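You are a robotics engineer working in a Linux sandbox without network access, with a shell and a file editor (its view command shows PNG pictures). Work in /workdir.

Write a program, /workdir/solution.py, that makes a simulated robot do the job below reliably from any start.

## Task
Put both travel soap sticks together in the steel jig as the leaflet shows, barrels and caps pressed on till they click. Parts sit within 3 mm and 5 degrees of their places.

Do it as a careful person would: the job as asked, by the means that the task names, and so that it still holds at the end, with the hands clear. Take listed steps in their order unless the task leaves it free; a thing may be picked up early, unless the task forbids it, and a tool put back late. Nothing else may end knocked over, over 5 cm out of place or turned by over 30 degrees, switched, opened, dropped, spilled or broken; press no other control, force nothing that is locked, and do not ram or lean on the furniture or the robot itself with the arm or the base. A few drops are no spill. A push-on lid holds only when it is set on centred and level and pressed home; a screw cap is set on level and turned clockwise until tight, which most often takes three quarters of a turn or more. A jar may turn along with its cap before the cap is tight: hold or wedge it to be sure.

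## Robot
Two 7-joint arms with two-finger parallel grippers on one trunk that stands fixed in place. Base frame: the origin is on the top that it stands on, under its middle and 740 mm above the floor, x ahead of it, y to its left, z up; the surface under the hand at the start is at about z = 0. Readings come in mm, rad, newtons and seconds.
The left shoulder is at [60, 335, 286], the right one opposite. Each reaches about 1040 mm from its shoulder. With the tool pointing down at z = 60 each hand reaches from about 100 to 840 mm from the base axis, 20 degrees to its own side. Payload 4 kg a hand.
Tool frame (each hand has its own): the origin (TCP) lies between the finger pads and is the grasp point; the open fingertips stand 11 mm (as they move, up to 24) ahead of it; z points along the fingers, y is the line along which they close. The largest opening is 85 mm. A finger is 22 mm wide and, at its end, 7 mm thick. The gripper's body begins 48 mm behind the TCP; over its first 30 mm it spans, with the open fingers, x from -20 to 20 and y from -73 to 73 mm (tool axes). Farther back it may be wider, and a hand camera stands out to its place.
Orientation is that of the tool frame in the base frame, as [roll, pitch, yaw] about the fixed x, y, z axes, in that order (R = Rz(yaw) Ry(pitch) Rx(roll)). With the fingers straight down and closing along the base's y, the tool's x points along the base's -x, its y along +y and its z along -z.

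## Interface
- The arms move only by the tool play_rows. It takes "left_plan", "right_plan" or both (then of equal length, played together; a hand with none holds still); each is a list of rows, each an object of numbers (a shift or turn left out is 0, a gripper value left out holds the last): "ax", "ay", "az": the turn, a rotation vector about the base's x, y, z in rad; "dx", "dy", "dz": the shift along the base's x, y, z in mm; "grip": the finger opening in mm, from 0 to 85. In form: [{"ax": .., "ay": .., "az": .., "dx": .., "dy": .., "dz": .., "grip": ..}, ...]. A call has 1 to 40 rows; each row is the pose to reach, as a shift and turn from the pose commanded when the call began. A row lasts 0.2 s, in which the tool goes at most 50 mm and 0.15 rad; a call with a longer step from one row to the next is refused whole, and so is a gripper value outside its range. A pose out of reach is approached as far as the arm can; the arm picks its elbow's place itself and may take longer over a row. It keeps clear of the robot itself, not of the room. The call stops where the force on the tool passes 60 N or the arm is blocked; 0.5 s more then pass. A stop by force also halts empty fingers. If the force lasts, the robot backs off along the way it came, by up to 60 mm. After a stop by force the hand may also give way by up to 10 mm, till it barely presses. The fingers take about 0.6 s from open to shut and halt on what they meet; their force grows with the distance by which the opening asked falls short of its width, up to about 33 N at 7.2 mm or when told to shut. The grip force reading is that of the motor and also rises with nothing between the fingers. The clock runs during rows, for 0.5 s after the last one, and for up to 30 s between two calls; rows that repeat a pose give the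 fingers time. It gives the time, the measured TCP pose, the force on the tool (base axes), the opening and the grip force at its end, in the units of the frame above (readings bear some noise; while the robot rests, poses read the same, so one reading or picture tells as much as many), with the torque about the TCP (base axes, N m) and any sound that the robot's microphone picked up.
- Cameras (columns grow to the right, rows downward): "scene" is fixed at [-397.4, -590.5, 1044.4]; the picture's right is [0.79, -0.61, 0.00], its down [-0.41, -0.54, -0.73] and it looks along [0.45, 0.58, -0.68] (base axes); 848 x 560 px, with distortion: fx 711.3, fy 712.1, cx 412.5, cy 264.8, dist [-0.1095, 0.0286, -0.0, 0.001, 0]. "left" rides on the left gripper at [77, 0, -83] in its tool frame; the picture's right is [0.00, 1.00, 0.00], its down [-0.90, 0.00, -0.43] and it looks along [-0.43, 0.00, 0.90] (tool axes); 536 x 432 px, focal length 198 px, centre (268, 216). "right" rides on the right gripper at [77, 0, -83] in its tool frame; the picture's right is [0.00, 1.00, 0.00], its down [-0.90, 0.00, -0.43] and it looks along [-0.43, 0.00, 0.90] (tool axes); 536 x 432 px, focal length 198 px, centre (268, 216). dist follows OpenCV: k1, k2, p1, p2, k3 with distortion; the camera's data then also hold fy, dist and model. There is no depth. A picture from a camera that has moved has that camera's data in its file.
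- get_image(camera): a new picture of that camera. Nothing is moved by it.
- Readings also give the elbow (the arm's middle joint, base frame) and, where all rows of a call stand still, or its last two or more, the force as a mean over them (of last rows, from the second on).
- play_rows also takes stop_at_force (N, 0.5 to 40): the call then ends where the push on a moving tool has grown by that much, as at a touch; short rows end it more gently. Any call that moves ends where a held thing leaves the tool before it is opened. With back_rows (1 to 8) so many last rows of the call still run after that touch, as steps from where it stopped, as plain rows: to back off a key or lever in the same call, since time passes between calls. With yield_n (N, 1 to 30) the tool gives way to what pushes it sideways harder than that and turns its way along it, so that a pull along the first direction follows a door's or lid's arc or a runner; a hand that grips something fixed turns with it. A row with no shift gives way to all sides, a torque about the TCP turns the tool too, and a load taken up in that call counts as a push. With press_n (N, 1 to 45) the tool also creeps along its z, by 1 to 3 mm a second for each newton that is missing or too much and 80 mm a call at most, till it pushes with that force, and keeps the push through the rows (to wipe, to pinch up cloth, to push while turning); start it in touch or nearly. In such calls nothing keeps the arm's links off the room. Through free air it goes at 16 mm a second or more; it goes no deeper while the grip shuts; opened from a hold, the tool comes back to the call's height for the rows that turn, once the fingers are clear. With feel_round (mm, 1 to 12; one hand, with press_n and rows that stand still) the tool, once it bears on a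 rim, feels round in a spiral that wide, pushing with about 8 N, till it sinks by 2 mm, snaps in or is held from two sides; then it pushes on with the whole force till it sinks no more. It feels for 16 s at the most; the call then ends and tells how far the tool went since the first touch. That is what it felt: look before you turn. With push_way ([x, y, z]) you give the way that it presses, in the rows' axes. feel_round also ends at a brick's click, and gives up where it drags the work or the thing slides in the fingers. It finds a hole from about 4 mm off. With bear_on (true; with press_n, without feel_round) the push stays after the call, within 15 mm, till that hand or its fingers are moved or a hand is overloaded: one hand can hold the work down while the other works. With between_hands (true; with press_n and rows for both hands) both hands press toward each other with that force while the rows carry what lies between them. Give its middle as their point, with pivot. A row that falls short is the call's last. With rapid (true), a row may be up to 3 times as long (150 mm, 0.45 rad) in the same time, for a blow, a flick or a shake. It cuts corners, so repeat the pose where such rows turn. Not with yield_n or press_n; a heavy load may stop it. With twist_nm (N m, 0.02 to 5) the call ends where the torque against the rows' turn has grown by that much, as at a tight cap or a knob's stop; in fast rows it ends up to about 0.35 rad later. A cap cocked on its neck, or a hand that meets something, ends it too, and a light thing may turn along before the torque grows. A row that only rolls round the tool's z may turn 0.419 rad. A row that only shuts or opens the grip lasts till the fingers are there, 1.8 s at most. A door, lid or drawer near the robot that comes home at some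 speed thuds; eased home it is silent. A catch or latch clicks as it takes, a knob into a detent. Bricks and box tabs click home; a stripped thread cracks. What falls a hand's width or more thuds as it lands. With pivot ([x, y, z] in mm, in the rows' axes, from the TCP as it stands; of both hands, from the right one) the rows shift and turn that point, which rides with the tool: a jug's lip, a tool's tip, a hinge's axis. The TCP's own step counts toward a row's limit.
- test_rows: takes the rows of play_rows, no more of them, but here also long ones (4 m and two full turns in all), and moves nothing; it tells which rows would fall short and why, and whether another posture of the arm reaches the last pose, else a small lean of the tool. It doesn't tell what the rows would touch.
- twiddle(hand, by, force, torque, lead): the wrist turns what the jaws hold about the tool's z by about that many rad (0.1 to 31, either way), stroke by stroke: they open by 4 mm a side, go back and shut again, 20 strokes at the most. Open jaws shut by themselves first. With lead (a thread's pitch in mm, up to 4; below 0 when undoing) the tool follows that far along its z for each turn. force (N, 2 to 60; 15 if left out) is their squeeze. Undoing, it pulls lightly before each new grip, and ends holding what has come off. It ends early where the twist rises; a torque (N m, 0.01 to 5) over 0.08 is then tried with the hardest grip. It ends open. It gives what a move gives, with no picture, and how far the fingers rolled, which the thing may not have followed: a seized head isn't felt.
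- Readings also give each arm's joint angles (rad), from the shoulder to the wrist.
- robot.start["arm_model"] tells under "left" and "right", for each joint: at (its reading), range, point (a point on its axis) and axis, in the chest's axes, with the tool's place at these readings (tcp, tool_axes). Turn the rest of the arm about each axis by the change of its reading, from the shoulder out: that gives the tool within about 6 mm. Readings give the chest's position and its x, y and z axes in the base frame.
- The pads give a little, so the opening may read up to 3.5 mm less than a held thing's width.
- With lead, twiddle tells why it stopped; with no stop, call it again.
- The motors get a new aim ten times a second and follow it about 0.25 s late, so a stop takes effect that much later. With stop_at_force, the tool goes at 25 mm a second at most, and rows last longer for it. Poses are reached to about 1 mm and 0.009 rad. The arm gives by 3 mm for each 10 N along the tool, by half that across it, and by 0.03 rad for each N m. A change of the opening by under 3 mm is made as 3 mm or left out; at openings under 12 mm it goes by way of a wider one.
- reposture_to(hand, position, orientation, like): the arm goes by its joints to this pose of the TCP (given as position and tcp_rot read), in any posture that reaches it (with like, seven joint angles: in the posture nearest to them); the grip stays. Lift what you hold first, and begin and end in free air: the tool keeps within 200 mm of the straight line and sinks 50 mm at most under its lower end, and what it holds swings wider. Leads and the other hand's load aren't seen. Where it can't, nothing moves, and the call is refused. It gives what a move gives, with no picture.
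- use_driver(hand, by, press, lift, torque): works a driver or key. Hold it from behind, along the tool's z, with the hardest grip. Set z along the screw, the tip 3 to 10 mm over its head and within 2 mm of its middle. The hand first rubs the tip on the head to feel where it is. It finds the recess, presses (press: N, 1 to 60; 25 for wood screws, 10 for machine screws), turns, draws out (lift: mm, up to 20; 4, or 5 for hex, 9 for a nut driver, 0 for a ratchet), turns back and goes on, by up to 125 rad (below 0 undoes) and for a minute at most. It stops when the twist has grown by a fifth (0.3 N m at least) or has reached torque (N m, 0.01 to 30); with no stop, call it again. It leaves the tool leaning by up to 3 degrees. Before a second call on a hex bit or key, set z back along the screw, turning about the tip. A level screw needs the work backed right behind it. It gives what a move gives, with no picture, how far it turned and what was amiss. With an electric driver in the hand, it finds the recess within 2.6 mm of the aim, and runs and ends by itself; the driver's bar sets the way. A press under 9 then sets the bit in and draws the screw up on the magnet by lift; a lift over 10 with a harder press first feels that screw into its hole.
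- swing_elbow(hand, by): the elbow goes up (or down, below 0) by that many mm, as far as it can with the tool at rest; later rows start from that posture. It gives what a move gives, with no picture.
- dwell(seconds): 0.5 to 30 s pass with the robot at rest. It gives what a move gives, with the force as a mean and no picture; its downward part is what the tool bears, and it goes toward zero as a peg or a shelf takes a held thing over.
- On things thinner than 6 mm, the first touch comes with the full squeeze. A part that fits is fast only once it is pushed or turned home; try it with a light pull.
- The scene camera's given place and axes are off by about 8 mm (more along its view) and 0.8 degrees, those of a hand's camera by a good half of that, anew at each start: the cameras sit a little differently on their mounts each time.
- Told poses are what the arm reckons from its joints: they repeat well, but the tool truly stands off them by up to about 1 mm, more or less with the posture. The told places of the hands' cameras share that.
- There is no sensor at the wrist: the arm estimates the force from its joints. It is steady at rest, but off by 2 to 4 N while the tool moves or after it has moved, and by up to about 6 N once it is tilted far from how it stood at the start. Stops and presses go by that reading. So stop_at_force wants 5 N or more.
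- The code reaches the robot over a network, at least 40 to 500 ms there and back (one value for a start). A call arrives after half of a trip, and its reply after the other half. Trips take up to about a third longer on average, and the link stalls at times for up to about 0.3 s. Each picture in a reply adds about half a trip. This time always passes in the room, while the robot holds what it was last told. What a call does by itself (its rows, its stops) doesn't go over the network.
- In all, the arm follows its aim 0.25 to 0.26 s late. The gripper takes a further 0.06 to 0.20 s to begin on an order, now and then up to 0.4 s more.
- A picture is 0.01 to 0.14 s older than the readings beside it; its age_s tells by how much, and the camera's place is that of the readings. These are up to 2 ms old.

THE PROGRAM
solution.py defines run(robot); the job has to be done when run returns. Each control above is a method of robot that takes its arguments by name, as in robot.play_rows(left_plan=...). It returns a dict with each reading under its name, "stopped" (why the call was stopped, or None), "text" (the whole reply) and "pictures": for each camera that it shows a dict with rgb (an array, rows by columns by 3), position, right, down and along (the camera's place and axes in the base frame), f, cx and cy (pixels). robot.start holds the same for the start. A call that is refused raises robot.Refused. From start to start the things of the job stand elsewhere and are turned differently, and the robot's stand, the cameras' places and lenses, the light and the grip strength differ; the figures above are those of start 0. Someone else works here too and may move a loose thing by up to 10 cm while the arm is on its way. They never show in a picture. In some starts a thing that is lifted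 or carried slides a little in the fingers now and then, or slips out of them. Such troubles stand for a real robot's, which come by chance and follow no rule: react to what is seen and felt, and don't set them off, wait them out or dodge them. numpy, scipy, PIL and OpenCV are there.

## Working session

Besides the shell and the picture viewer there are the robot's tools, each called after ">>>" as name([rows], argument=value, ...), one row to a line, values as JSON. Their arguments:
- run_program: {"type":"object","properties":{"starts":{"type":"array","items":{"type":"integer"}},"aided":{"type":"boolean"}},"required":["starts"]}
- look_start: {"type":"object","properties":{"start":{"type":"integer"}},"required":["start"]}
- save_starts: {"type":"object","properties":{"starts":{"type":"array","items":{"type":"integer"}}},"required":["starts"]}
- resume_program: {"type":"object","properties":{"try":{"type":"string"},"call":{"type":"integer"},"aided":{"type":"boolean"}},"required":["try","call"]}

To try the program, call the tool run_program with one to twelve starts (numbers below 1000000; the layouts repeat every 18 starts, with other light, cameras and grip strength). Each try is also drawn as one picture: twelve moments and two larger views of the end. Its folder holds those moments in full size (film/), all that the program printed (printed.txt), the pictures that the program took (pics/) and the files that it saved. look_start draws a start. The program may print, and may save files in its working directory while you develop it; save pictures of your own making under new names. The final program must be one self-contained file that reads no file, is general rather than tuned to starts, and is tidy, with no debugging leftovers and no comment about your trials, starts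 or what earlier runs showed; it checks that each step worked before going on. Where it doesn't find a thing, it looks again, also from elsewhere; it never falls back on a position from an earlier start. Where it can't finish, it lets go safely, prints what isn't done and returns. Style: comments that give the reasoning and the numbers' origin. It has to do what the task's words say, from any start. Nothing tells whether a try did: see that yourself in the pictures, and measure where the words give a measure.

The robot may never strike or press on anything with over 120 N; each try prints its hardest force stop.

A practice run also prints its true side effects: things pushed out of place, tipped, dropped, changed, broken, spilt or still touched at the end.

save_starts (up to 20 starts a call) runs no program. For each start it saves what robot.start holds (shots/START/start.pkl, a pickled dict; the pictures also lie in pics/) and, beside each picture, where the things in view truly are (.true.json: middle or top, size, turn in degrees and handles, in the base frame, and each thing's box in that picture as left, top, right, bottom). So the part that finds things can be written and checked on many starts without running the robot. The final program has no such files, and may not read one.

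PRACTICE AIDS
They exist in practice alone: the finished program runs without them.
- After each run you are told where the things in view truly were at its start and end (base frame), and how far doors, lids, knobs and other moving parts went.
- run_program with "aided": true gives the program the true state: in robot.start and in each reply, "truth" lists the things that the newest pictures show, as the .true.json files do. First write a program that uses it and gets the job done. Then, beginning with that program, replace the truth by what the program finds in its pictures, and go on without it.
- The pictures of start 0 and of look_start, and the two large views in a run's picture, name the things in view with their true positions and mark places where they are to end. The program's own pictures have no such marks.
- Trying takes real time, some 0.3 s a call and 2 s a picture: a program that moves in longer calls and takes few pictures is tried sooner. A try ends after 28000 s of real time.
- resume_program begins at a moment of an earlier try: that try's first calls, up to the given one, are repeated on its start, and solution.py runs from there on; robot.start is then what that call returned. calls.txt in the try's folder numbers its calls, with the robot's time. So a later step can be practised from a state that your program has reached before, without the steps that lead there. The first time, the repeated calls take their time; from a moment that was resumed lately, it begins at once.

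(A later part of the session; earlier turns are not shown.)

```bash
cd /workdir && cat src/00_head.py src/10_geometry.py src/20_vision.py
```

```text
"""Put the two travel soap sticks together in the steel jig."""
from collections import namedtuple
from contextlib import suppress
from copy import copy
from functools import lru_cache
from itertools import islice, product

import cv2
import numpy as np
from scipy.ndimage import map_coordinates
from scipy.optimize import least_squares
from scipy.spatial.transform import Rotation

# ---------------------------------------------------------------------------
# Shapes (mm, rad). Overall sizes are the parts' own; steps, labels and the
# robot's outline were measured in calibrated close-up pictures.
# ---------------------------------------------------------------------------

UP = np.array([0.0, 0.0, 1.0])
SIDE = {"left": 1.0, "right": -1.0}
COLOURS = ("green", "purple")
KINDS = ("foot", "barrel", "stick", "cap")  # the leaflet's steps 2 to 5

CASE_RADIUS = {"green": 17.5, "purple": 22.5}
# A part is a stack of cylinders: (radius beyond the case's, bottom, top, look). It has its
# case's own colour or is white; through the barrel's two open ends anything may show.
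PROFILE = {
    "foot": [(-0.2, 0, 16, "own"), (-5.3, 16, 21.8, "own"), (-6.6, 21.8, 23.3, "own")],
    "barrel": [(-5, -0.01, 60.01, "any"), (0, 0, 7.2, "white"), (0, 7.2, 33.3, "own"),
               (0, 33.3, 42, "white"), (-2.2, 42, 60, "white")],
    "stick": [(-6.8, 0, 1.5, "own"), (-5.5, 1.5, 68.5, "own"), (-6.8, 68.5, 70, "own")],
    "cap": [(0.5, 0, 38, "own"), (-1.5, 38, 40, "own")],
}
# Circles on top where the brightness jumps: (radius beyond the case's, height, +1 if lighter inside).
RIM = {"foot": (-5.5, 22.3, 1), "barrel": (-5.1, 60.0, -1)}
PLATE = np.array([200.0, 85.0, 13.0])  # to the middle of its chamfer
RING_TOP = 20.0
RING_WALL = (0.75, 5.5)  # inner and outer radius, beyond the case's
RING_OFFSET = {"green": 52.0, "purple": -52.0}  # along the plate, from its middle
SEAT = {"foot": 14.0, "barrel": 31.0, "stick": 37.3, "cap": 73.0}  # undersides, once home
SHOULDER = {hand: np.array([60.0, 330.0 * side, 286.0]) for hand, side in SIDE.items()}
UPPER_ARM, FOREARM, WRIST_BEHIND_TCP = 421.0, 314.0, 310.0  # from the arm model


def unit(v):
    return v / np.linalg.norm(v, axis=-1, keepdims=True)


def level(angle):
    """The horizontal unit vector at this bearing."""
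    return np.array([np.cos(angle), np.sin(angle), 0.0])


SPOKES = np.array([level(angle) for angle in np.linspace(0, 2 * np.pi, 48, endpoint=False)])


def turn(rotvec):
    return Rotation.from_rotvec(rotvec).as_matrix()


def wrap(angle):
    return (angle + np.pi) % (2 * np.pi) - np.pi


def apart(a, b):
    """The horizontal distance between points."""
    return np.linalg.norm((a - b)[..., :2], axis=-1)


def axes_along(axis):
    """Right-handed axes (as columns) whose third is the given one."""
    first = unit(np.cross(axis, np.eye(3)[np.argmin(np.abs(axis))]))
    return np.column_stack([first, np.cross(axis, first), axis])


class Box:
    """A solid given by its middle, its axes (columns) and its half sizes."""

    CORNERS = np.array(list(product((-1, 1), repeat=3)))

    def __init__(self, centre, axes, half, colour=None):
        self.centre = np.asarray(centre, float)
        self.axes = axes
        self.half = np.asarray(half, float)
        self.colour = colour

    @classmethod
    def spanning(cls, xs, ys, zs):
        ends = np.array([xs, ys, zs], float)
        return cls(ends.mean(1), np.eye(3), np.ptp(ends, axis=1) / 2)

    def placed(self, origin, axes):
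        return type(self)(origin + axes @ self.centre, axes @ self.axes, self.half, self.colour)

    def corners(self):
        return self.centre + (self.CORNERS * self.half) @ self.axes.T

    def rounded(self, grid):
        return grid

    def surface(self):
        """Points all over it, at most 10 mm apart."""
        grid = np.array(list(product(*[np.linspace(-1, 1, int(half / 5) + 2) for half in self.half])))
        return self.centre + (self.rounded(grid[np.abs(grid).max(1) == 1]) * self.half) @ self.axes.T

    def beyond(self, local):
        return np.abs(local) - self.half

    def distance(self, points):
        """From each point to the surface; below zero inside."""
        beyond = self.beyond((points - self.centre) @ self.axes)
        return np.linalg.norm(np.maximum(beyond, 0), axis=-1) + np.minimum(beyond.max(-1), 0)

    def crossing(self, start, rays):
        a, b = (-self.half - start) / rays, (self.half - start) / rays
        return np.minimum(a, b).max(-1), np.maximum(a, b).min(-1)

    def hit(self, origin, rays):
        """How far along each ray the solid begins; infinite where the ray misses."""
        near, far = self.crossing((origin - self.centre) @ self.axes, rays @ self.axes + 1e-9)
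        return np.where((near < far) & (near > 0), near, np.inf)


class Cylinder(Box):
    """The cylinder that fills such a box along its third axis."""

    @classmethod
    def between(cls, start, end, radius, colour=None):
        start, end = np.asarray(start, float), np.asarray(end, float)
        half = (radius, radius, np.linalg.norm(end - start) / 2)
        return cls((start + end) / 2, axes_along(unit(end - start)), half, colour)

    def rounded(self, grid):
        radial = np.maximum(np.hypot(grid[:, :1], grid[:, 1:2]), 1)
        return np.hstack([grid[:, :2] / radial, grid[:, 2:]])

    def beyond(self, local):
        radial = np.hypot(local[..., 0], local[..., 1])
        return np.stack([radial, np.abs(local[..., 2])], -1) - self.half[1:]

    def crossing(self, start, rays):
        speed = rays[..., 0] ** 2 + rays[..., 1] ** 2
        middle = -(rays[..., :2] @ start[:2]) / speed
        chord = middle ** 2 - (start[:2] @ start[:2] - self.half[0] ** 2) / speed
        chord = np.sqrt(np.maximum(chord, 0))
        a, b = (-self.half[2] - start[2]) / rays[..., 2], (self.half[2] - start[2]) / rays[..., 2]
        return (np.maximum(middle - chord, np.minimum(a, b)),
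                np.minimum(middle + chord, np.maximum(a, b)))


class Thing:
    """Something rigid: an origin in the middle of its underside, and its axes."""

    def __init__(self, origin, axes):
        self.origin = np.asarray(origin, float)
        self.axes = axes
        self._solids = None

    def at(self, origin, axes=None):
        """The same thing somewhere else."""
        twin = object.__new__(type(self))
        twin.__dict__.update(self.__dict__)
        Thing.__init__(twin, origin, self.axes if axes is None else axes)
        return twin

    def placed(self, origin, axes):
        return self.at(origin + axes @ self.origin, axes @ self.axes)

    def within(self, origin, axes):
        """As seen from the frame with this origin and these axes."""
        return self.placed(-origin @ axes, axes.T)

    def effective(self, rotvecs):
        """That share of a turn which makes a difference."""
        return rotvecs

    def nudged(self, shift, rotvec=np.zeros(3)):
        """Shifted, and turned about its middle."""
        spin = turn(self.effective(rotvec))
        return self.at(self.middle + shift + spin @ (self.origin - self.middle), spin @ self.axes)

    def solids(self):
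        if self._solids is None:
            self._solids = [solid.placed(self.origin, self.axes) for solid in self.shape]
        return self._solids


def solids_of(things):
    return [solid for thing in things for solid in thing.solids()]


class Part(Thing):
    def __init__(self, colour, kind):
        super().__init__(np.zeros(3), np.eye(3))
        self.colour, self.kind, self.name = colour, kind, f"{colour} {kind}"
        self.shape = [Cylinder.between(low * UP, high * UP, CASE_RADIUS[colour] + extra,
                                       colour if look == "own" else look)
                      for extra, low, high, look in PROFILE[kind]]
        self.radius = max(solid.half[0] for solid in self.shape)
        self.height = PROFILE[kind][-1][2]

    @property
    def axis(self):
        return self.axes[:, 2]

    @property
    def middle(self):
        return self.origin + self.axis * self.height / 2

    @property
    def stage(self):
        """0 when it is upside down, 1 on its side, 2 upright."""
        return int(np.rint(self.axis[2] / 1.4)) + 1

    def effective(self, rotvecs):
        return rotvecs - (rotvecs @ self.axis)[..., None] * self.axis

    def flipped(self):
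        """End for end in the same place."""
        return self.nudged(0, np.pi * self.axes[:, 0])

    def outline(self, eye):
        """Points and tangents of the lines where its colour may end, seen from eye."""
        points, tangents = [], []
        for solid in self.solids():
            if solid.colour == self.colour:
                radius, _, half = solid.half
                local = [(radius * SPOKES + end * UP, np.cross(UP, SPOKES)) for end in (-half, half)]
                x, y, _ = (eye - solid.centre) @ solid.axes
                heights = np.linspace(-half, half, int(half) + 2)[1:-1, None]
                if np.hypot(x, y) > radius:
                    for side in (-1, 1):
                        limb = level(np.arctan2(y, x) + side * np.arccos(radius / np.hypot(x, y)))
                        local.append((radius * limb + heights * UP, UP + 0 * heights))
                points += [solid.centre + p @ solid.axes.T for p, _ in local]
                tangents += [t @ solid.axes.T for _, t in local]
        return np.vstack(points), np.vstack(tangents)


class Jig(Thing):
    name, kind, colour = "jig", "jig", "grey"
    # The plate's sides mirror the table, and the gap round a foot takes on the foot's colour.
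    shape = [Box(PLATE[2] / 2 * UP, np.eye(3), PLATE / 2),
             Box(PLATE[2] * UP, np.eye(3), (*PLATE[:2] / 2, 0.01), "grey")]
    shape += [Cylinder.between((x, 0, PLATE[2]), (x, 0, top), CASE_RADIUS[case] + extra, tint)
              for case, x in RING_OFFSET.items()
              for extra, top, tint in ((RING_WALL[1], RING_TOP, "grey"), (3, RING_TOP + 0.01, case))]

    @property
    def middle(self):
        return self.origin + PLATE[2] * UP

    def ring(self, colour):
        return self.origin + RING_OFFSET[colour] * self.axes[:, 0]

    def seat(self, part):
        """The part as it sits when it is home."""
        return part.at(self.ring(part.colour) + SEAT[part.kind] * UP, np.eye(3))

    def covers(self, point):
        return self.solids()[0].distance(np.array([*point[:2], 1.0])) < 0

    def outline(self, eye):
        corners = self.solids()[1].corners()[[1, 3, 7, 5, 1]]
        sides = [np.linspace(a, b, int(np.linalg.norm(b - a) / 4))[1:-1]
                 for a, b in zip(corners, corners[1:])]
        return np.vstack(sides), np.vstack([unit(s[-1] - s[0]) + 0 * s for s in sides])


# What stands fixed of the robot: the pole with its base and bracket, and the arms' columns.
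TRUNK = [Cylinder.between((0, 0, 0), (0, 0, 48), 51),
         Box.spanning((-36, 36), (-36, 36), (48, 86)),
         Box.spanning((-120, 71), (-26, 26), (86, 102)),
         Cylinder.between((-9, 0, 100), (-184, 0, 800), 18)]
for _x, _y, _ in SHOULDER.values():
    TRUNK += [Cylinder.between((_x, _y, 0), (_x, _y, 210), 48),
              Box.spanning((_x - 72, _x), (_y - 36, _y + 36), (0, 110)),
              Cylinder.between((_x, _y, 210), (_x, _y, 345), 68)]


def fingertip(opening):
    """How far the tips stand ahead of the TCP: 11 mm when open, and they swing on 57 mm links."""
    return np.sqrt(57.15 ** 2 - (opening / 2 - 4.9) ** 2) - 32.0


def hand_shape(opening):
    """The gripper and the wrist as solids in the tool's frame."""
    tip, inner = fingertip(opening), opening / 2
    shape = [Box.spanning((-20, 20), (-70, 70), (-100, -48)),  # palm and outer links
             Box.spanning((-55, -30), (-22, 22), (-121, -84)),  # box opposite the camera
             Box.spanning((40, 75), (-46, 46), (-170, -132)),  # the wrist's own sensor head
             Cylinder.between(-100 * UP, -140 * UP, 39),
             Cylinder.between(-140 * UP, -(WRIST_BEHIND_TCP + 45) * UP, 47)]
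    for s in (-1, 1):
        shape += [Box.spanning((-11, 11), (s * inner, s * (inner + 7.5)), (tip - 7, tip)),
                  Box.spanning((-11, 11), (s * inner, s * (inner + 14)), (tip - 40, tip - 7)),
                  Box.spanning((-19, 19), (s * inner, s * (inner + 35)), (-48, tip - 40))]
    return shape


CAMERA_BODY = Box.spanning((58, 97), (-14, 14), (-116, -83))


# ---------------------------------------------------------------------------
# Measuring in the hand cameras' pictures
# ---------------------------------------------------------------------------

# How far a hand camera may be off what is told: shift (mm), turn (rad), focal length (share).
MOUNT_DOUBT = np.array([5.0, 5.0, 5.0, 0.008, 0.008, 0.008, 0.01])
HIGHLIGHT = 225  # brighter pixels begin to lose their colour
EDGE_BIAS = -0.17  # px: coloured patches measure this much too small all round
EDGE_DOUBT = 0.8  # px: twice an edge point's scatter, because neighbours err alike
TABLE_RATIOS = np.array([-0.19, -0.22])  # log green/red and blue/green of the brown top in white light
SURELY_TABLE = Box.spanning((0, 280), (-450, 450), (-1, 1))  # round the arms' own feet


def in_work_area(points):
    """The stretch of table that is searched: from its near edge to well beyond both arms."""
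    return (points[..., 0] > -130) & (points[..., 0] < 560) & (np.abs(points[..., 1]) < 640)


def pixel_grid(low, high, step=1):
    return np.stack(np.meshgrid(*[np.arange(a, b, step) for a, b in zip(low, high)]), -1).astype(float)


class Camera:
    """What is learnt about one hand's camera: its mount error and its colour cast."""

    def __init__(self):
        self.mount = np.zeros(7)
        self.cast = None


class View:
    """One picture of a hand camera."""

    def __init__(self, picture, camera, screens):
        self.rgb = picture["rgb"].astype(np.float32)
        self.size = np.array(self.rgb.shape[1::-1])
        self.told_eye = np.array(picture["position"], float)
        self.told_axes = np.column_stack([picture[k] for k in ("right", "down", "along")])
        self.told_focal = picture["f"]
        self.centre = np.array([picture["cx"], picture["cy"]])
        self.camera = camera
        self.screens = screens  # solids of the robot that hide what is behind them
        self.maps = self.colour_maps()

    def colour_maps(self):
        """Per colour, a picture that is above zero where that colour shows.

        Log ratios of the channels do not change with shade. The table, as the camera's first
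        view shows it, gives the cast. Green against the mean of red and blue is zero for both
        table and steel, 0.19 for green soap and -0.24 for purple soap; the plastics lie twice
        as far out. The limits are half way. The camera squeezes highlights, which is undone."""
        logs = np.log(cv2.GaussianBlur(self.rgb + 2 * np.maximum(self.rgb - HIGHLIGHT, 0), (0, 0), 0.6) + 8)
        ratios = np.diff(logs, axis=2)
        if self.camera.cast is None:
            pixels = pixel_grid((0, 0), self.size, 4)
            bare = SURELY_TABLE.distance(self.on_level(pixels, 0)) < 0
            bare &= self.cast(pixels, self.screens)[0] < 0
            self.camera.cast = np.median(ratios[::4, ::4][bare], axis=0) - TABLE_RATIOS
        over_red, over_green = (ratios - self.camera.cast).astype(np.float32).transpose(2, 0, 1)
        greenness = (over_red - over_green) / 2
        return {"green": np.minimum(greenness - 0.09, over_red),
                "purple": np.minimum(-greenness - 0.11, over_green - 0.05),
                "grey": over_red + over_green - TABLE_RATIOS.sum() / 2}

    def optics(self, mount=None):
        mount = self.camera.mount if mount is None else mount
        return (self.told_eye + self.told_axes @ mount[:3], self.told_axes @ turn(mount[3:6]),
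                self.told_focal * (1 + mount[6]))

    @property
    def eye(self):
        return self.optics()[0]

    def project(self, points, mount=None):
        eye, axes, focal = self.optics(mount)
        local = (points - eye) @ axes
        return self.centre + focal * local[..., :2] / np.maximum(local[..., 2:], 1.0)

    def rays(self, pixels):
        _, axes, focal = self.optics()
        return unit((pixels - self.centre) / focal @ axes[:, :2].T + axes[:, 2])

    def on_level(self, pixels, height):
        """The points at this height that the pixels show."""
        eye, rays = self.eye, self.rays(pixels)
        return eye + rays * (height - eye[2]) / np.minimum(rays[..., 2:], -1e-3)

    def shows(self, pixels, border=0):
        return np.all((pixels >= border) & (pixels <= self.size - 1 - border), axis=-1)

    def cast(self, pixels, solids):
        """For each pixel, the index of the nearest solid (-1 for none) and its distance."""
        eye, rays = self.eye, self.rays(pixels)
        index, depth = np.full(rays.shape[:-1], -1), np.full(rays.shape[:-1], np.inf)
        if rays.size:
            # Solids wholly outside the cone round these rays need no closer look.
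            sight = unit(rays.reshape(-1, 3).mean(0))
            spread = np.arccos(min((rays @ sight).min(), 1.0))
            for i, solid in enumerate(solids):
                way = solid.centre - eye
                far, size = np.linalg.norm(way), np.linalg.norm(solid.half)
                if far <= size or np.arccos(way @ sight / far * 0.999999) < spread + np.arcsin(size / far):
                    hit = solid.hit(eye, rays)
                    index[hit < depth] = i
                    depth = np.minimum(depth, hit)
        return index, depth


def sample(image, pixels):
    return map_coordinates(image, [pixels[..., 1], pixels[..., 0]], order=1, mode="nearest")


Edges = namedtuple("Edges", "view local pixels normals expected")


def traced(view, points, tangents, reach):
    """Those points of a line that are well within the picture, their pixels and its normals."""
    pixels = view.project(points)
    normals = unit(view.project(points + 0.1 * tangents) - pixels + 1e-12)[:, ::-1] * (-1, 1)
    keep = view.shows(pixels, reach + 3)
    return points[keep], pixels[keep], normals[keep]


def rim_edges(view, part, others, reach):
    """Where the brightness jumps at the part's rim, which is what the next part has to meet."""
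    extra, height, sign = RIM[part.kind]
    circle = (CASE_RADIUS[part.colour] + extra) * SPOKES + height * UP
    points, pixels, normals = traced(view, part.origin + circle @ part.axes.T,
                                     np.cross(UP, SPOKES) @ part.axes.T, reach)
    steps = np.arange(-reach - 1, reach + 1.1, 0.25)
    lines = pixels[:, None] + steps[:, None] * normals[:, None]
    depth = view.cast(lines[:, [0, -1]], solids_of(others) + view.screens)[1]
    brightness = sample(view.rgb.mean(2), lines)
    jump = sign * (brightness[:, :-8] - brightness[:, 8:])
    offset = steps[4:-4][jump.argmax(1)]
    expected = ((depth.min(1) > np.linalg.norm(points - view.eye, axis=1))
                & (unit(view.eye - points) @ part.axis > 0.4))
    found = expected & (np.abs(offset) < reach) & (jump.max(1) > 0.15 * brightness.mean(1))
    local, pixels = (points - part.origin) @ part.axes, pixels + offset[:, None] * normals
    return Edges(view, local[found], pixels[found], normals[found], expected.sum())


def colour_edges(view, thing, others, reach):
    """Where the thing's colour ends, within `reach` pixels of where it is expected to."""
    eye = view.eye
    points, pixels, normals = traced(view, *thing.outline(eye), reach)

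    # A line counts where the model has the thing's colour on just one side, and nothing in front.
    own = thing.solids()
    solids = own + solids_of(others) + view.screens
    steps = np.array([-2.0, -0.3, 0.3, 2.0])
    index, depth = view.cast(pixels[:, None] + steps[:, None] * normals[:, None], solids)
    alike = np.array([s.colour == thing.colour for s in solids] + [False])[index]
    inside = alike & (index < len(own))
    hidden = (index >= len(own)) & (depth < np.linalg.norm(points - eye, axis=1)[:, None] - 4)
    outside = ~alike & ~hidden
    facing = (inside[:, :2].all(1) & outside[:, 2:].all(1)).astype(int)
    facing -= inside[:, 2:].all(1) & outside[:, :2].all(1)
    keep = facing != 0
    points, pixels, normals = points[keep], pixels[keep], (normals * facing[:, None])[keep]

    # Roughly: the steepest fall of the colour on the way out, with that colour just inside.
    steps = np.arange(-reach - 1.5, reach + 1.75, 0.5)
    profile = sample(view.maps[thing.colour], pixels[:, None] + steps[:, None] * normals[:, None])
    inner, outer = profile[:, :-6], profile[:, 6:]
    fall = np.where((inner > 0) & (outer < inner / 2), profile[:, 1:-5] - profile[:, 5:-1], 0)
    pixels = pixels + steps[3:-3][fall.argmax(1), None] * normals
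    found = fall.max(1) > 0.08

    # Finely: blur mixes the two sides' colours, so the edge is where the mix is half and half.
    steps = np.linspace(-2, 2, 17)
    for _ in range(2):
        line = pixels[:, None] + steps[:, None] * normals[:, None]
        rgb = np.stack([sample(view.rgb[..., c], line) for c in range(3)], -1)
        within, beyond = rgb[:, :3].mean(1), rgb[:, -3:].mean(1)
        contrast = within - beyond
        # Mere brightness of the background counts little, as shadows gather round things.
        shade = unit(beyond + 1)
        weights = contrast - 0.9 * shade * np.sum(contrast * shade, 1, keepdims=True)
        mix = np.einsum("nsc,nc->ns", rgb - beyond[:, None], weights)
        mix /= np.sum(contrast * weights, 1, keepdims=True) + 1e-6
        pixels = pixels + (np.clip(mix[:, 2:-2], 0, 1).mean(1, keepdims=True) - 0.5) * 3.25 * normals
    local = (points - thing.origin) @ thing.axes
    return Edges(view, local[found], (pixels - EDGE_BIAS * normals)[found], normals[found], len(found))


def find_edges(views, thing, others, reach):
    finders = [colour_edges] + [rim_edges] * (thing.kind in RIM and reach <= 3)  # rims are easily mistaken
    return [finder(view, thing, others, reach) for view in views for finder in finders]


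def misfit(edges, thing):
    """By how many pixels the edges lie outside the model's, and how the model's would move
    with the camera's mount and with the thing's shift and turn."""
    eye, axes, focal = edges.view.optics()
    points = thing.origin + edges.local @ thing.axes.T
    local = (points - eye) @ axes
    outward = np.sum(edges.normals * local[:, :2], 1) / local[:, 2]
    error = np.sum(edges.normals * (edges.pixels - edges.view.centre), 1) - focal * outward
    pull = np.column_stack([edges.normals, -outward]) * focal / local[:, 2:]
    by_mount = np.column_stack([-pull, np.cross(pull, local), focal * outward])
    pull = pull @ axes.T
    return error, by_mount, np.stack([pull, thing.effective(np.cross(points - thing.middle, pull))], 1)


def share_seen(edges, thing):
    """How much of the expected outline was found where the model has it."""
    slack = 1.2 if thing.kind == "jig" else 0.4  # mm; the plate's chamfer shows or not with the light
    fits = [misfit(edge, thing) for edge in edges if edge.expected]
    found = sum(np.sum(np.abs(error) < 0.6 + slack * np.linalg.norm(by_thing[:, 0], axis=1))
                for error, _, by_thing in fits)
    return found / max(sum(edge.expected for edge in edges), 1)


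def adjust(things, doubts, views, others=(), reaches=(6, 3, 2), camera=None, frame=np.eye(3)):
    """Move the things, and the camera's mount if given, till their outlines fit the views.

    Each thing's doubts say how far it may be off: three shifts and three turns in the axes
    of `frame`. Returns the things and, for each, the share of its outline that was seen."""
    things = list(things)
    scale = np.concatenate([MOUNT_DOUBT * (camera is not None), *doubts])
    gone = np.zeros(len(scale))
    if camera:
        gone[:7] = camera.mount / MOUNT_DOUBT
    for reach in reaches:
        edges = [find_edges(views, thing, [t for t in (*things, *others) if t is not thing], reach)
                 for thing in things]
        for _ in range(5):
            normal, gradient = np.eye(len(scale)), -gone
            for i, thing in enumerate(things):
                own = np.r_[:7, 7 + 6 * i:13 + 6 * i]
                for edge in edges[i]:
                    error, by_mount, by_thing = misfit(edge, thing)
                    slope = np.hstack([by_mount, (by_thing @ frame).reshape(-1, 6)]) * scale[own]
                    weight = 1 / (1 + (4 * error / reach) ** 2) / EDGE_DOUBT ** 2
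                    normal[np.ix_(own, own)] += slope.T * weight @ slope
                    gradient[own] += slope.T @ (weight * error)
            step = np.linalg.solve(normal, gradient)
            gone += step
            step *= scale
            things = [thing.nudged(*twist @ frame.T)
                      for thing, twist in zip(things, step[7:].reshape(-1, 2, 3))]
            if camera:
                camera.mount += step[:7]
    return things, [share_seen(own, thing) for thing, own in zip(things, edges)]


def overlap(view, part, others):
    """Compare the part's expected patch with the picture.

    Returns the areas on which the two agree and disagree, for the coloured and for the white
    portion, as shares of the coloured one. What is hidden, bleached by glare or out of the
    picture counts in none."""
    own = part.solids()
    corners = np.vstack([solid.corners() for solid in own])
    eye, axes, _ = view.optics()
    outline = view.project(corners)
    if np.min((corners - eye) @ axes[:, 2]) < 20 or not view.shows(outline).any():
        return np.zeros((2, 2))
    low, high = outline.min(0) - 2, outline.max(0) + 2
    pixels = pixel_grid(low, high, max(1.0, np.max(high - low) / 32))
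    rest = solids_of(others) + view.screens
    (index, depth), (behind, farther) = view.cast(pixels, own), view.cast(pixels, rest)
    looks = np.array([solid.colour for solid in own] + [""])[index]
    plain = np.array([solid.colour in ("grey", "white") for solid in rest] + [True])[behind]
    coloured, white = looks == part.colour, looks == "white"
    shown = sample(view.maps[part.colour], pixels) > 0
    clear = view.shows(pixels) & np.where(index < 0, plain, depth < farther) & (looks != "any")
    clear &= shown | white | (sample(view.rgb[..., 1], pixels) < HIGHLIGHT)
    pale = sample(view.maps["grey"], pixels) > -0.1  # white sides take on half of the table's brown
    areas = np.array([[coloured & shown, coloured ^ shown], [white & pale, white & ~pale]])
    return np.sum(areas & clear, axis=(2, 3)) / max(coloured.sum(), white.sum() / 2, 1)


def likeness(part, views, others):
    """From 0 to 1: how well the views bear the part out. A mere glimpse cannot score high."""
    (right, wrong), (white, not_white) = sum(overlap(view, part, others) for view in views)
    return right / max(right + wrong, 0.07 * len(views)) * (white + 0.01) / (white + not_white + 0.01)


Match = namedtuple("Match", "score part")


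def match(guess, doubts, views, others, handicap=0.0, frame=np.eye(3)):
    """The guess fitted to the views, and scored by area and outline. Unlikelier guesses, and
    those with more freedom to fit, get a handicap."""
    (part,), (seen,) = adjust([guess], [doubts], views, others, frame=frame)
    return Match((2 * likeness(part, views, others) + seen) / 3 - handicap, part)


def ranked(matches):
    return sorted(matches, key=lambda entry: -entry.score)
```

```bash
cd /workdir && cat src/30_search.py src/40_motion.py
```

```text
# ---------------------------------------------------------------------------
# Finding the table, the jig and the parts
# ---------------------------------------------------------------------------

# Doubts for adjust(): shifts (mm) and turns (rad).
SLIDING = np.array([10, 10, 0, 0, 0, 0.2])
STACKED = np.array([2, 2, 5, 0, 0, 0])
TUMBLED = np.array([10, 10, 5, 0.2, 0.2, 0.2])

# A part's axis when it is upside down, on its side, and upright.
ATTITUDES = [[-UP], [level(angle) for angle in np.radians(np.arange(0, 360, 30))], [UP]]
FOUND = 0.62  # score from which a part counts as found


class Table:
    """A map of where the bare top was seen, and of how high things may stand elsewhere."""

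    CELL = 4.0
    CORNER = np.array([-400.0, -900.0])
    SHAPE = (290, 450)

    def __init__(self, views):
        bare = np.zeros(self.SHAPE, bool)
        for view in views:
            shown, grey = self.flatten(view, 0)
            bare |= shown & (np.abs(grey - TABLE_RATIOS.sum() / 2) < 0.08)
        self.bare = cv2.morphologyEx(bare.astype(np.uint8), cv2.MORPH_OPEN, self.square(12))
        self.chart([])

    def chart(self, parts):
        """Work out the map; round these parts there is table, too."""
        bare, cells = self.bare.copy(), self.cells(0)
        for part in parts:
            bare[apart(cells, part.middle) < max(part.radius, part.height / 2) + 16] = 1
        # Gaps up to 160 mm are the jig, the parts and the robot; wider ones are foreign ground.
        foreign = cv2.morphologyEx(1 - bare, cv2.MORPH_OPEN, self.square(160))
        foreign = cv2.dilate(foreign, self.square(28)) & (1 - bare)
        abroad = cv2.distanceTransform(foreign, cv2.DIST_L2, 5) * self.CELL
        self.inland = cv2.distanceTransform(1 - foreign, cv2.DIST_L2, 5) * self.CELL - abroad
        # Any of it may be the leaflet, whose sheet rises 2 mm per mm to 265 mm, with sheer sides.
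        rise = cv2.dilate(2 * abroad, self.square(260)[:1]) * foreign
        self.heights = cv2.dilate(np.minimum(rise, 270), self.square(12))

    @classmethod
    def square(cls, size):
        return np.ones((int(size / cls.CELL) | 1,) * 2, np.uint8)

    @classmethod
    def cells(cls, height):
        places = cls.CORNER + cls.CELL * np.indices(cls.SHAPE).transpose(1, 2, 0)
        return np.dstack([places, np.full(cls.SHAPE, float(height))])

    @classmethod
    def flatten(cls, view, height):
        """For each cell at this height: whether the view shows it, and how grey it looks."""
        pixels = view.project(cls.cells(height))
        hidden = view.cast(pixel_grid((0, 0), view.size, 4), view.screens)[0] >= 0
        shown = view.shows(pixels) & (sample(hidden.astype(np.float32), pixels / 4) == 0)
        return shown, sample(view.maps["grey"], pixels)

    def read(self, layer, points):
        index = np.rint((points[..., :2] - self.CORNER) / self.CELL).astype(int)
        index = np.clip(index, 0, np.array(self.SHAPE) - 1)
        return layer[index[..., 0], index[..., 1]]


def ring_evidence(jig, views):
    """Above zero if the large ring is at the end where the jig's model has it.

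    Only the large ring has an edge at its outer radius, only the small one at its inner."""
    circles = ((CASE_RADIUS["purple"] + RING_WALL[1], 1), (CASE_RADIUS["green"] + RING_WALL[0], -1))
    evidence = 0.0
    for view in views:
        grey = np.log(cv2.GaussianBlur(view.rgb.mean(2), (0, 0), 0.7) + 8)
        steepness = np.hypot(*np.gradient(grey))
        for colour, end in (("purple", 1), ("green", -1)):
            centre = jig.ring(colour) + (RING_TOP - 1) * UP
            pixels = np.array([view.project(centre + radius * SPOKES) for radius, _ in circles])
            shown = np.all(view.shows(pixels) & (view.cast(pixels, view.screens)[0] < 0), axis=0)
            edges = [sign for _, sign in circles] @ np.minimum(sample(steepness, pixels), 0.1)
            # From aslant the rings' walls smear over both circles.
            evidence += end * np.mean(edges * shown) * unit(view.eye - centre)[2] ** 4
    return evidence


def guess_jig(views):
    """The best place for a grey oblong of the plate's size with table all round it."""
    total = count = 0
    for view in views:
        shown, grey = Table.flatten(view, PLATE[2])
        total, count = total + shown * np.sign(grey), count + shown
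    grey = (total / np.maximum(count, 1)).astype(np.float32)
    places = Table.cells(0)
    offsets = Table.CELL * (np.indices((71, 71)).transpose(1, 2, 0) - 35)
    best = (-np.inf, None)
    for angle in np.radians(np.arange(0, 180, 3)):
        axes = turn(angle * UP)
        beyond = np.max(np.abs(offsets @ axes[:2, :2]) - PLATE[:2] / 2, axis=2)
        plate, border = beyond < 0, (beyond > 0) & (beyond < 24)
        score = cv2.filter2D(grey, -1, plate / plate.sum() - border / border.sum())
        score[~in_work_area(places)] = -np.inf
        if score.max() > best[0]:
            best = (score.max(), Jig(places.reshape(-1, 3)[score.argmax()], axes))
    return best[1]


def patches(view, colour, known):
    """The middles of the patches of this colour that no known part accounts for; pale veins in
    the soap are bridged."""
    mask = (view.maps[colour] > 0).astype(np.uint8)
    mask[mask > 0] = view.cast(np.argwhere(mask)[:, ::-1], solids_of(known))[0] < 0
    mask = cv2.morphologyEx(mask, cv2.MORPH_OPEN, np.ones((2, 2), np.uint8))
    mask = cv2.morphologyEx(mask, cv2.MORPH_CLOSE, np.ones((5, 5), np.uint8))
    _, _, stats, middles = cv2.connectedComponentsWithStats(mask)
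    return middles[1:][stats[1:, cv2.CC_STAT_AREA] >= 25] - 1  # the even opening shifts by a pixel


def resting_guesses(part, axis, spots, table, jig):
    """The part at rest with this axis, wherever one of the (view, pixel) spots points to."""
    along = [solid.centre[2] for solid in part.shape if solid.colour == part.colour and solid.half[2] > 5][0]
    lying = abs(axis[2]) < 0.5
    above = part.radius if lying else along if axis[2] > 0 else part.height - along
    # Of a standing barrel's label only the near side shows.
    behind = 0.8 * part.radius if part.kind == "barrel" and not lying else 0
    places = []
    for view, pixel in spots:
        place = view.on_level(pixel, above + PLATE[2])
        if not jig.covers(place):
            place = view.on_level(pixel, above)
        place += behind * unit((place - view.eye) * (1, 1, 0))
        if (in_work_area(place) and table.read(table.inland, place) > -35  # its edging is not brown
                and all(apart(place, other) > 5 for other in places)):
            places.append(place)
    return [part.at(place - along * axis, axes_along(axis)) for place in places]


def collide(part, other):
    """Whether two parts would be in each other; the parts of one case do nest."""
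    if part.colour == other.colour and apart(part.middle, other.middle) < 4 and part.origin[2] > PLATE[2] - 3:
        return abs(part.origin[2] - other.origin[2]) < abs(SEAT[part.kind] - SEAT[other.kind]) - 5
    return min(solid.distance(part.middle) for solid in other.solids()) < 6


def best_matches(matches, known):
    """The parts that the views bear out: one for each name and place."""
    found = []
    for score, part in ranked(matches):
        if score > FOUND and not any(other.name == part.name or collide(part, other) for other in known + found):
            found.append(part)
    return found


def search(parts, tumbled, views, table, jig, known):
    """Those of the parts that stand somewhere or, if they may have tumbled, rest in any way."""
    spots = {colour: [(view, pixel) for view in views for pixel in patches(view, colour, known)]
             for colour in {part.colour for part in parts}}
    others, matches = [jig] + known, []
    for part in parts:
        own = []
        for axes in ATTITUDES if tumbled else ATTITUDES[-1:]:
            guesses = ranked(Match(likeness(guess, views, others), guess) for axis in axes
                             for guess in resting_guesses(part, axis, spots[part.colour], table, jig))
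            own += [match(guess, SLIDING, views, others, 0.02 * (guess.axis[2] < 1))
                    for score, guess in guesses[:3 + len(axes) // 3] if score > 0.2]
        if tumbled:
            # A part may also have dropped onto its stack, or lean on something.
            own += [match(jig.seat(part).nudged(proud * UP), STACKED, views, others) for proud in (0, 8, 18)]
            own += [match(fitted, TUMBLED, views, others, 0.1) for _, fitted in ranked(own)[:3]]
        matches += own
    return best_matches(matches, known)


def right_way_round(part, views, others):
    """A cap's and a stick's outline is all but the same either way round.

    A stick may be taken either way. A cap's open end looks a third as bright as its rim, its
    closed end at least as bright."""
    if part.kind == "stick":
        return part.flipped() if part.axis[2] < -0.5 else part
    votes = 0.0
    for view, end in product(views, (-1, 1) if part.kind == "cap" else ()):
        centre = part.middle + end * part.axis * part.height / 2
        points = centre + np.array([r * SPOKES for r in (part.radius / 2, part.radius - 1.3)]) @ part.axes.T
        pixels, far = view.project(points), np.linalg.norm(view.eye - centre)
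        facing = end * part.axis @ (view.eye - centre) / far
        clear = view.shows(pixels) & (view.cast(pixels, solids_of(others) + view.screens)[1] > far)
        if facing > 0.3 and clear.mean() > 0.7:
            inner, rim = np.median(sample(view.rgb.mean(2), pixels)[:, clear.all(0)], axis=1)
            votes += end * np.sign(inner - 0.65 * rim) * facing / far ** 2
    return part.flipped() if votes < 0 else part


def resting(part, spot, axis):
    """The part standing or lying on the table with its middle over this spot."""
    middle = np.array([*spot[:2], part.height / 2 if axis[2] else part.radius])
    return part.at(middle - axis * part.height / 2, axes_along(axis))


# ---------------------------------------------------------------------------
# Moving the arms
# ---------------------------------------------------------------------------

class Trouble(Exception):
    """A step did not go as planned; the scene needs a fresh look."""


class Pose(namedtuple("Pose", "position heading tilt")):
    """A pose of the tool with its fingers closing level.

    heading is the bearing of the camera's side, counted on past a half turn so that it also
    tells how the wrist is wound; a tilt above zero leans the wrist away from that side."""

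    @property
    def axes(self):
        c, s = np.cos(self.heading), np.sin(self.heading)
        ct, st = np.cos(self.tilt), np.sin(self.tilt)
        return np.array([[c * ct, s, c * st], [s * ct, -c, s * st], [st, 0, -ct]])

    @property
    def wrist(self):
        return self.position - WRIST_BEHIND_TCP * self.axes[:, 2]

    def shifted(self, shift):
        return self._replace(position=self.position + shift)

    def raised(self, height):
        return self.shifted(max(height - self.position[2], 0) * UP)

    def toward(self, other, share):
        return Pose(*(a + (b - a) * share for a, b in zip(self, other)))

    def steps_to(self, other, length, angle):
        """How many steps of at most this length and angle lead to the other pose."""
        swing = np.hypot(other.heading - self.heading, other.tilt - self.tilt)
        return int(max(np.linalg.norm(other.position - self.position) / length, swing / angle)) + 1


def subdivided(path, length, angle, ease=float):
    """The poses after the path's first, in steps of at most this length and angle."""
    return [a.toward(b, ease(share)) for a, b in zip(path, path[1:])
            for share in np.linspace(0, 1, a.steps_to(b, length, angle) + 1)[1:]]


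def arm_bearing(hand, pose):
    x, y, _ = pose.wrist - SHOULDER[hand]
    return np.arctan2(y, x)


def wrist_bend(hand, pose):
    """The angle between forearm and tool, if the elbow is straight up."""
    reach = pose.wrist - SHOULDER[hand]
    span = np.linalg.norm(reach)
    along = (span ** 2 + FOREARM ** 2 - UPPER_ARM ** 2) / (2 * span)
    downward = unit(np.cross(reach, np.cross(reach, UP)))
    forearm = along * unit(reach) + np.sqrt(max(FOREARM ** 2 - along ** 2, 0)) * downward
    return np.arccos(unit(forearm) @ pose.axes[:, 2])


def unwound(hand, pose):
    """The same pose, counted so that the last joint stays within a half turn of its zero,
    at which the camera faces away from the shoulder."""
    bearing = arm_bearing(hand, pose)
    return pose._replace(heading=bearing + wrap(pose.heading - bearing))


def mirrored(hand, x, y, z, heading, tilt):
    """A pose given for the left hand, for either hand."""
    return Pose(np.array([x, SIDE[hand] * y, z], float), SIDE[hand] * heading, tilt)


class Arm:
    """One arm's readings and motions."""

    REST = (270, 620, 380, 0.9, 0.0)  # out to its own side, well above the leaflet's top
    ELBOW_UP = [-0.9, 0.1, 0.0, 1.5, 0.0, 1.5, 0.0]

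    def __init__(self, robot, hand, readings):
        self.robot, self.hand, self.readings = robot, hand, readings
        self.camera = Camera()
        self.rest = mirrored(hand, *self.REST)
        self.held = None  # the part in the fingers, in the tool's frame
        self.clicked = False

    def read(self, name):
        return np.array(self.readings[f"{self.hand}_{name}"], float)

    @property
    def position(self):
        return self.read("position")

    @property
    def axes(self):
        return Rotation.from_euler("xyz", self.read("tcp_rot")).as_matrix()

    @property
    def opening(self):
        return float(self.read("gripper_width"))

    @property
    def pose(self):
        axes = self.axes
        heading = np.arctan2(axes[0, 1], -axes[1, 1])
        return unwound(self.hand, Pose(self.position, heading, np.arctan2(axes[2, 0], -axes[2, 2])))

    @property
    def load(self):
        """The held part in the base frame."""
        return self.held.placed(self.position, self.axes)

    def hold(self, part):
        self.held = part.within(self.position, self.axes)

    def take(self, part):
        """Shut the fingers on the part, which centres it between them."""
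        self.grip(0)
        if abs(self.opening - 2 * part.radius) > 4:  # the pads give by up to 3.5 mm
            raise Trouble(f"the fingers missed the {part.name}")
        part = part.within(self.position, self.axes)
        self.held = part.nudged(part.middle * (0, -1, 0), np.cross(part.axis, unit(part.axis * (1, 0, 1))))
        self.clicked = False

    def solids(self):
        elbow = self.read("elbow")
        links = [Cylinder.between(elbow, end, 48) for end in (SHOULDER[self.hand], self.pose.wrist)]
        return links + [solid.placed(self.position, self.axes) for solid in hand_shape(self.opening)]

    def rows(self, poses):
        position, axes = self.position, self.axes
        rows, last = [], np.zeros(3)
        for pose in poses:
            rotvec = Rotation.from_matrix(pose.axes @ axes.T).as_rotvec()
            if np.linalg.norm(rotvec - last) > np.pi:  # past a half turn it has to count on
                rotvec -= 2 * np.pi * unit(rotvec)
            rows.append(row(pose.position - position, rotvec))
            last = rotvec
        return rows

    def play(self, rows, **options):
        """Play the rows; returns why they were stopped, or None."""
        try:
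            reply = self.robot.play_rows(**{f"{self.hand}_plan": rows}, **options)
        except self.robot.Refused as refusal:
            return str(refusal)
        self.readings.update(reply)
        heard = " ".join(line for line in reply["text"].splitlines() if line.startswith("heard"))
        self.clicked |= "snap" in heard or "click" in heard
        lost = self.held and ("left the tool" in (reply["stopped"] or "") or self.opening < self.held.radius)
        if lost and not self.clicked:
            name, self.held = self.held.name, None
            raise Trouble(f"the {name} slipped out of the fingers")
        return reply["stopped"]

    def can_follow(self, path):
        poses = subdivided([self.pose] + path, np.inf, 0.7)
        try:
            return "fall short" not in self.robot.test_rows(**{f"{self.hand}_plan": self.rows(poses)})["text"]
        except self.robot.Refused:
            return False

    def go(self, poses, **options):
        """One row for each pose; returns why the motion was stopped, or None."""
        for start in range(0, len(poses), 40):
            stopped = self.play(self.rows(poses[start:start + 40]), **options)
            if stopped:
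                return stopped
        return None

    def arrive(self, poses, **options):
        stopped = self.go(poses + poses[-1:] * 2, **options)  # time to come to rest before a picture
        if stopped or np.linalg.norm(self.position - poses[-1].position) > 5:
            raise Trouble(f"the {self.hand} hand did not get where it should: {stopped or 'out of reach'}")

    def follow(self, path):
        """Go through the poses in straight legs, easing at each so that no corner is cut."""
        length, angle = (18, 0.075) if self.held else (30, 0.09)  # easing peaks at 1.5 times this
        self.arrive(subdivided([self.pose] + path, length, angle, lambda s: s * s * (3 - 2 * s)))

    def creep(self, path):
        """Go through the poses slowly, ready to stop at an unexpected touch."""
        self.arrive(subdivided([self.pose] + path, 5, 0.05), stop_at_force=10)

    def feel(self, pose, force):
        """Push toward the pose till the force has grown by this much, then take the load off.

        At 7.5 mm/s the stop's delay adds only about 6 N."""
        if not self.go(subdivided([self.pose, pose], 1.5, 0.02) + [pose], stop_at_force=force):
            self.play([row(self.position - pose.position)])

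    def give(self, force):
        """Where to aim, from a touch, for this force straight down. The arm gives by 0.3 mm/N
        along the tool and by half that across it."""
        along = self.axes[:, 2]
        return -0.15 * force * (UP + along * along[2])

    def grip(self, opening):
        if abs(opening - self.opening) > 3:
            self.play([{"grip": float(opening)}])

    def reset_posture(self):
        """Go to rest with the elbow up: moves in rows let it wander, which costs reach."""
        angles = Rotation.from_matrix(self.rest.axes).as_euler("xyz")
        with suppress(self.robot.Refused):
            self.readings.update(self.robot.reposture_to(
                hand=self.hand, position=self.rest.position.tolist(), orientation=angles.tolist(),
                like=self.ELBOW_UP))


def row(shift, rotvec=(0, 0, 0)):
    return dict(zip(("dx", "dy", "dz", "ax", "ay", "az"), map(float, (*shift, *rotvec))))
```

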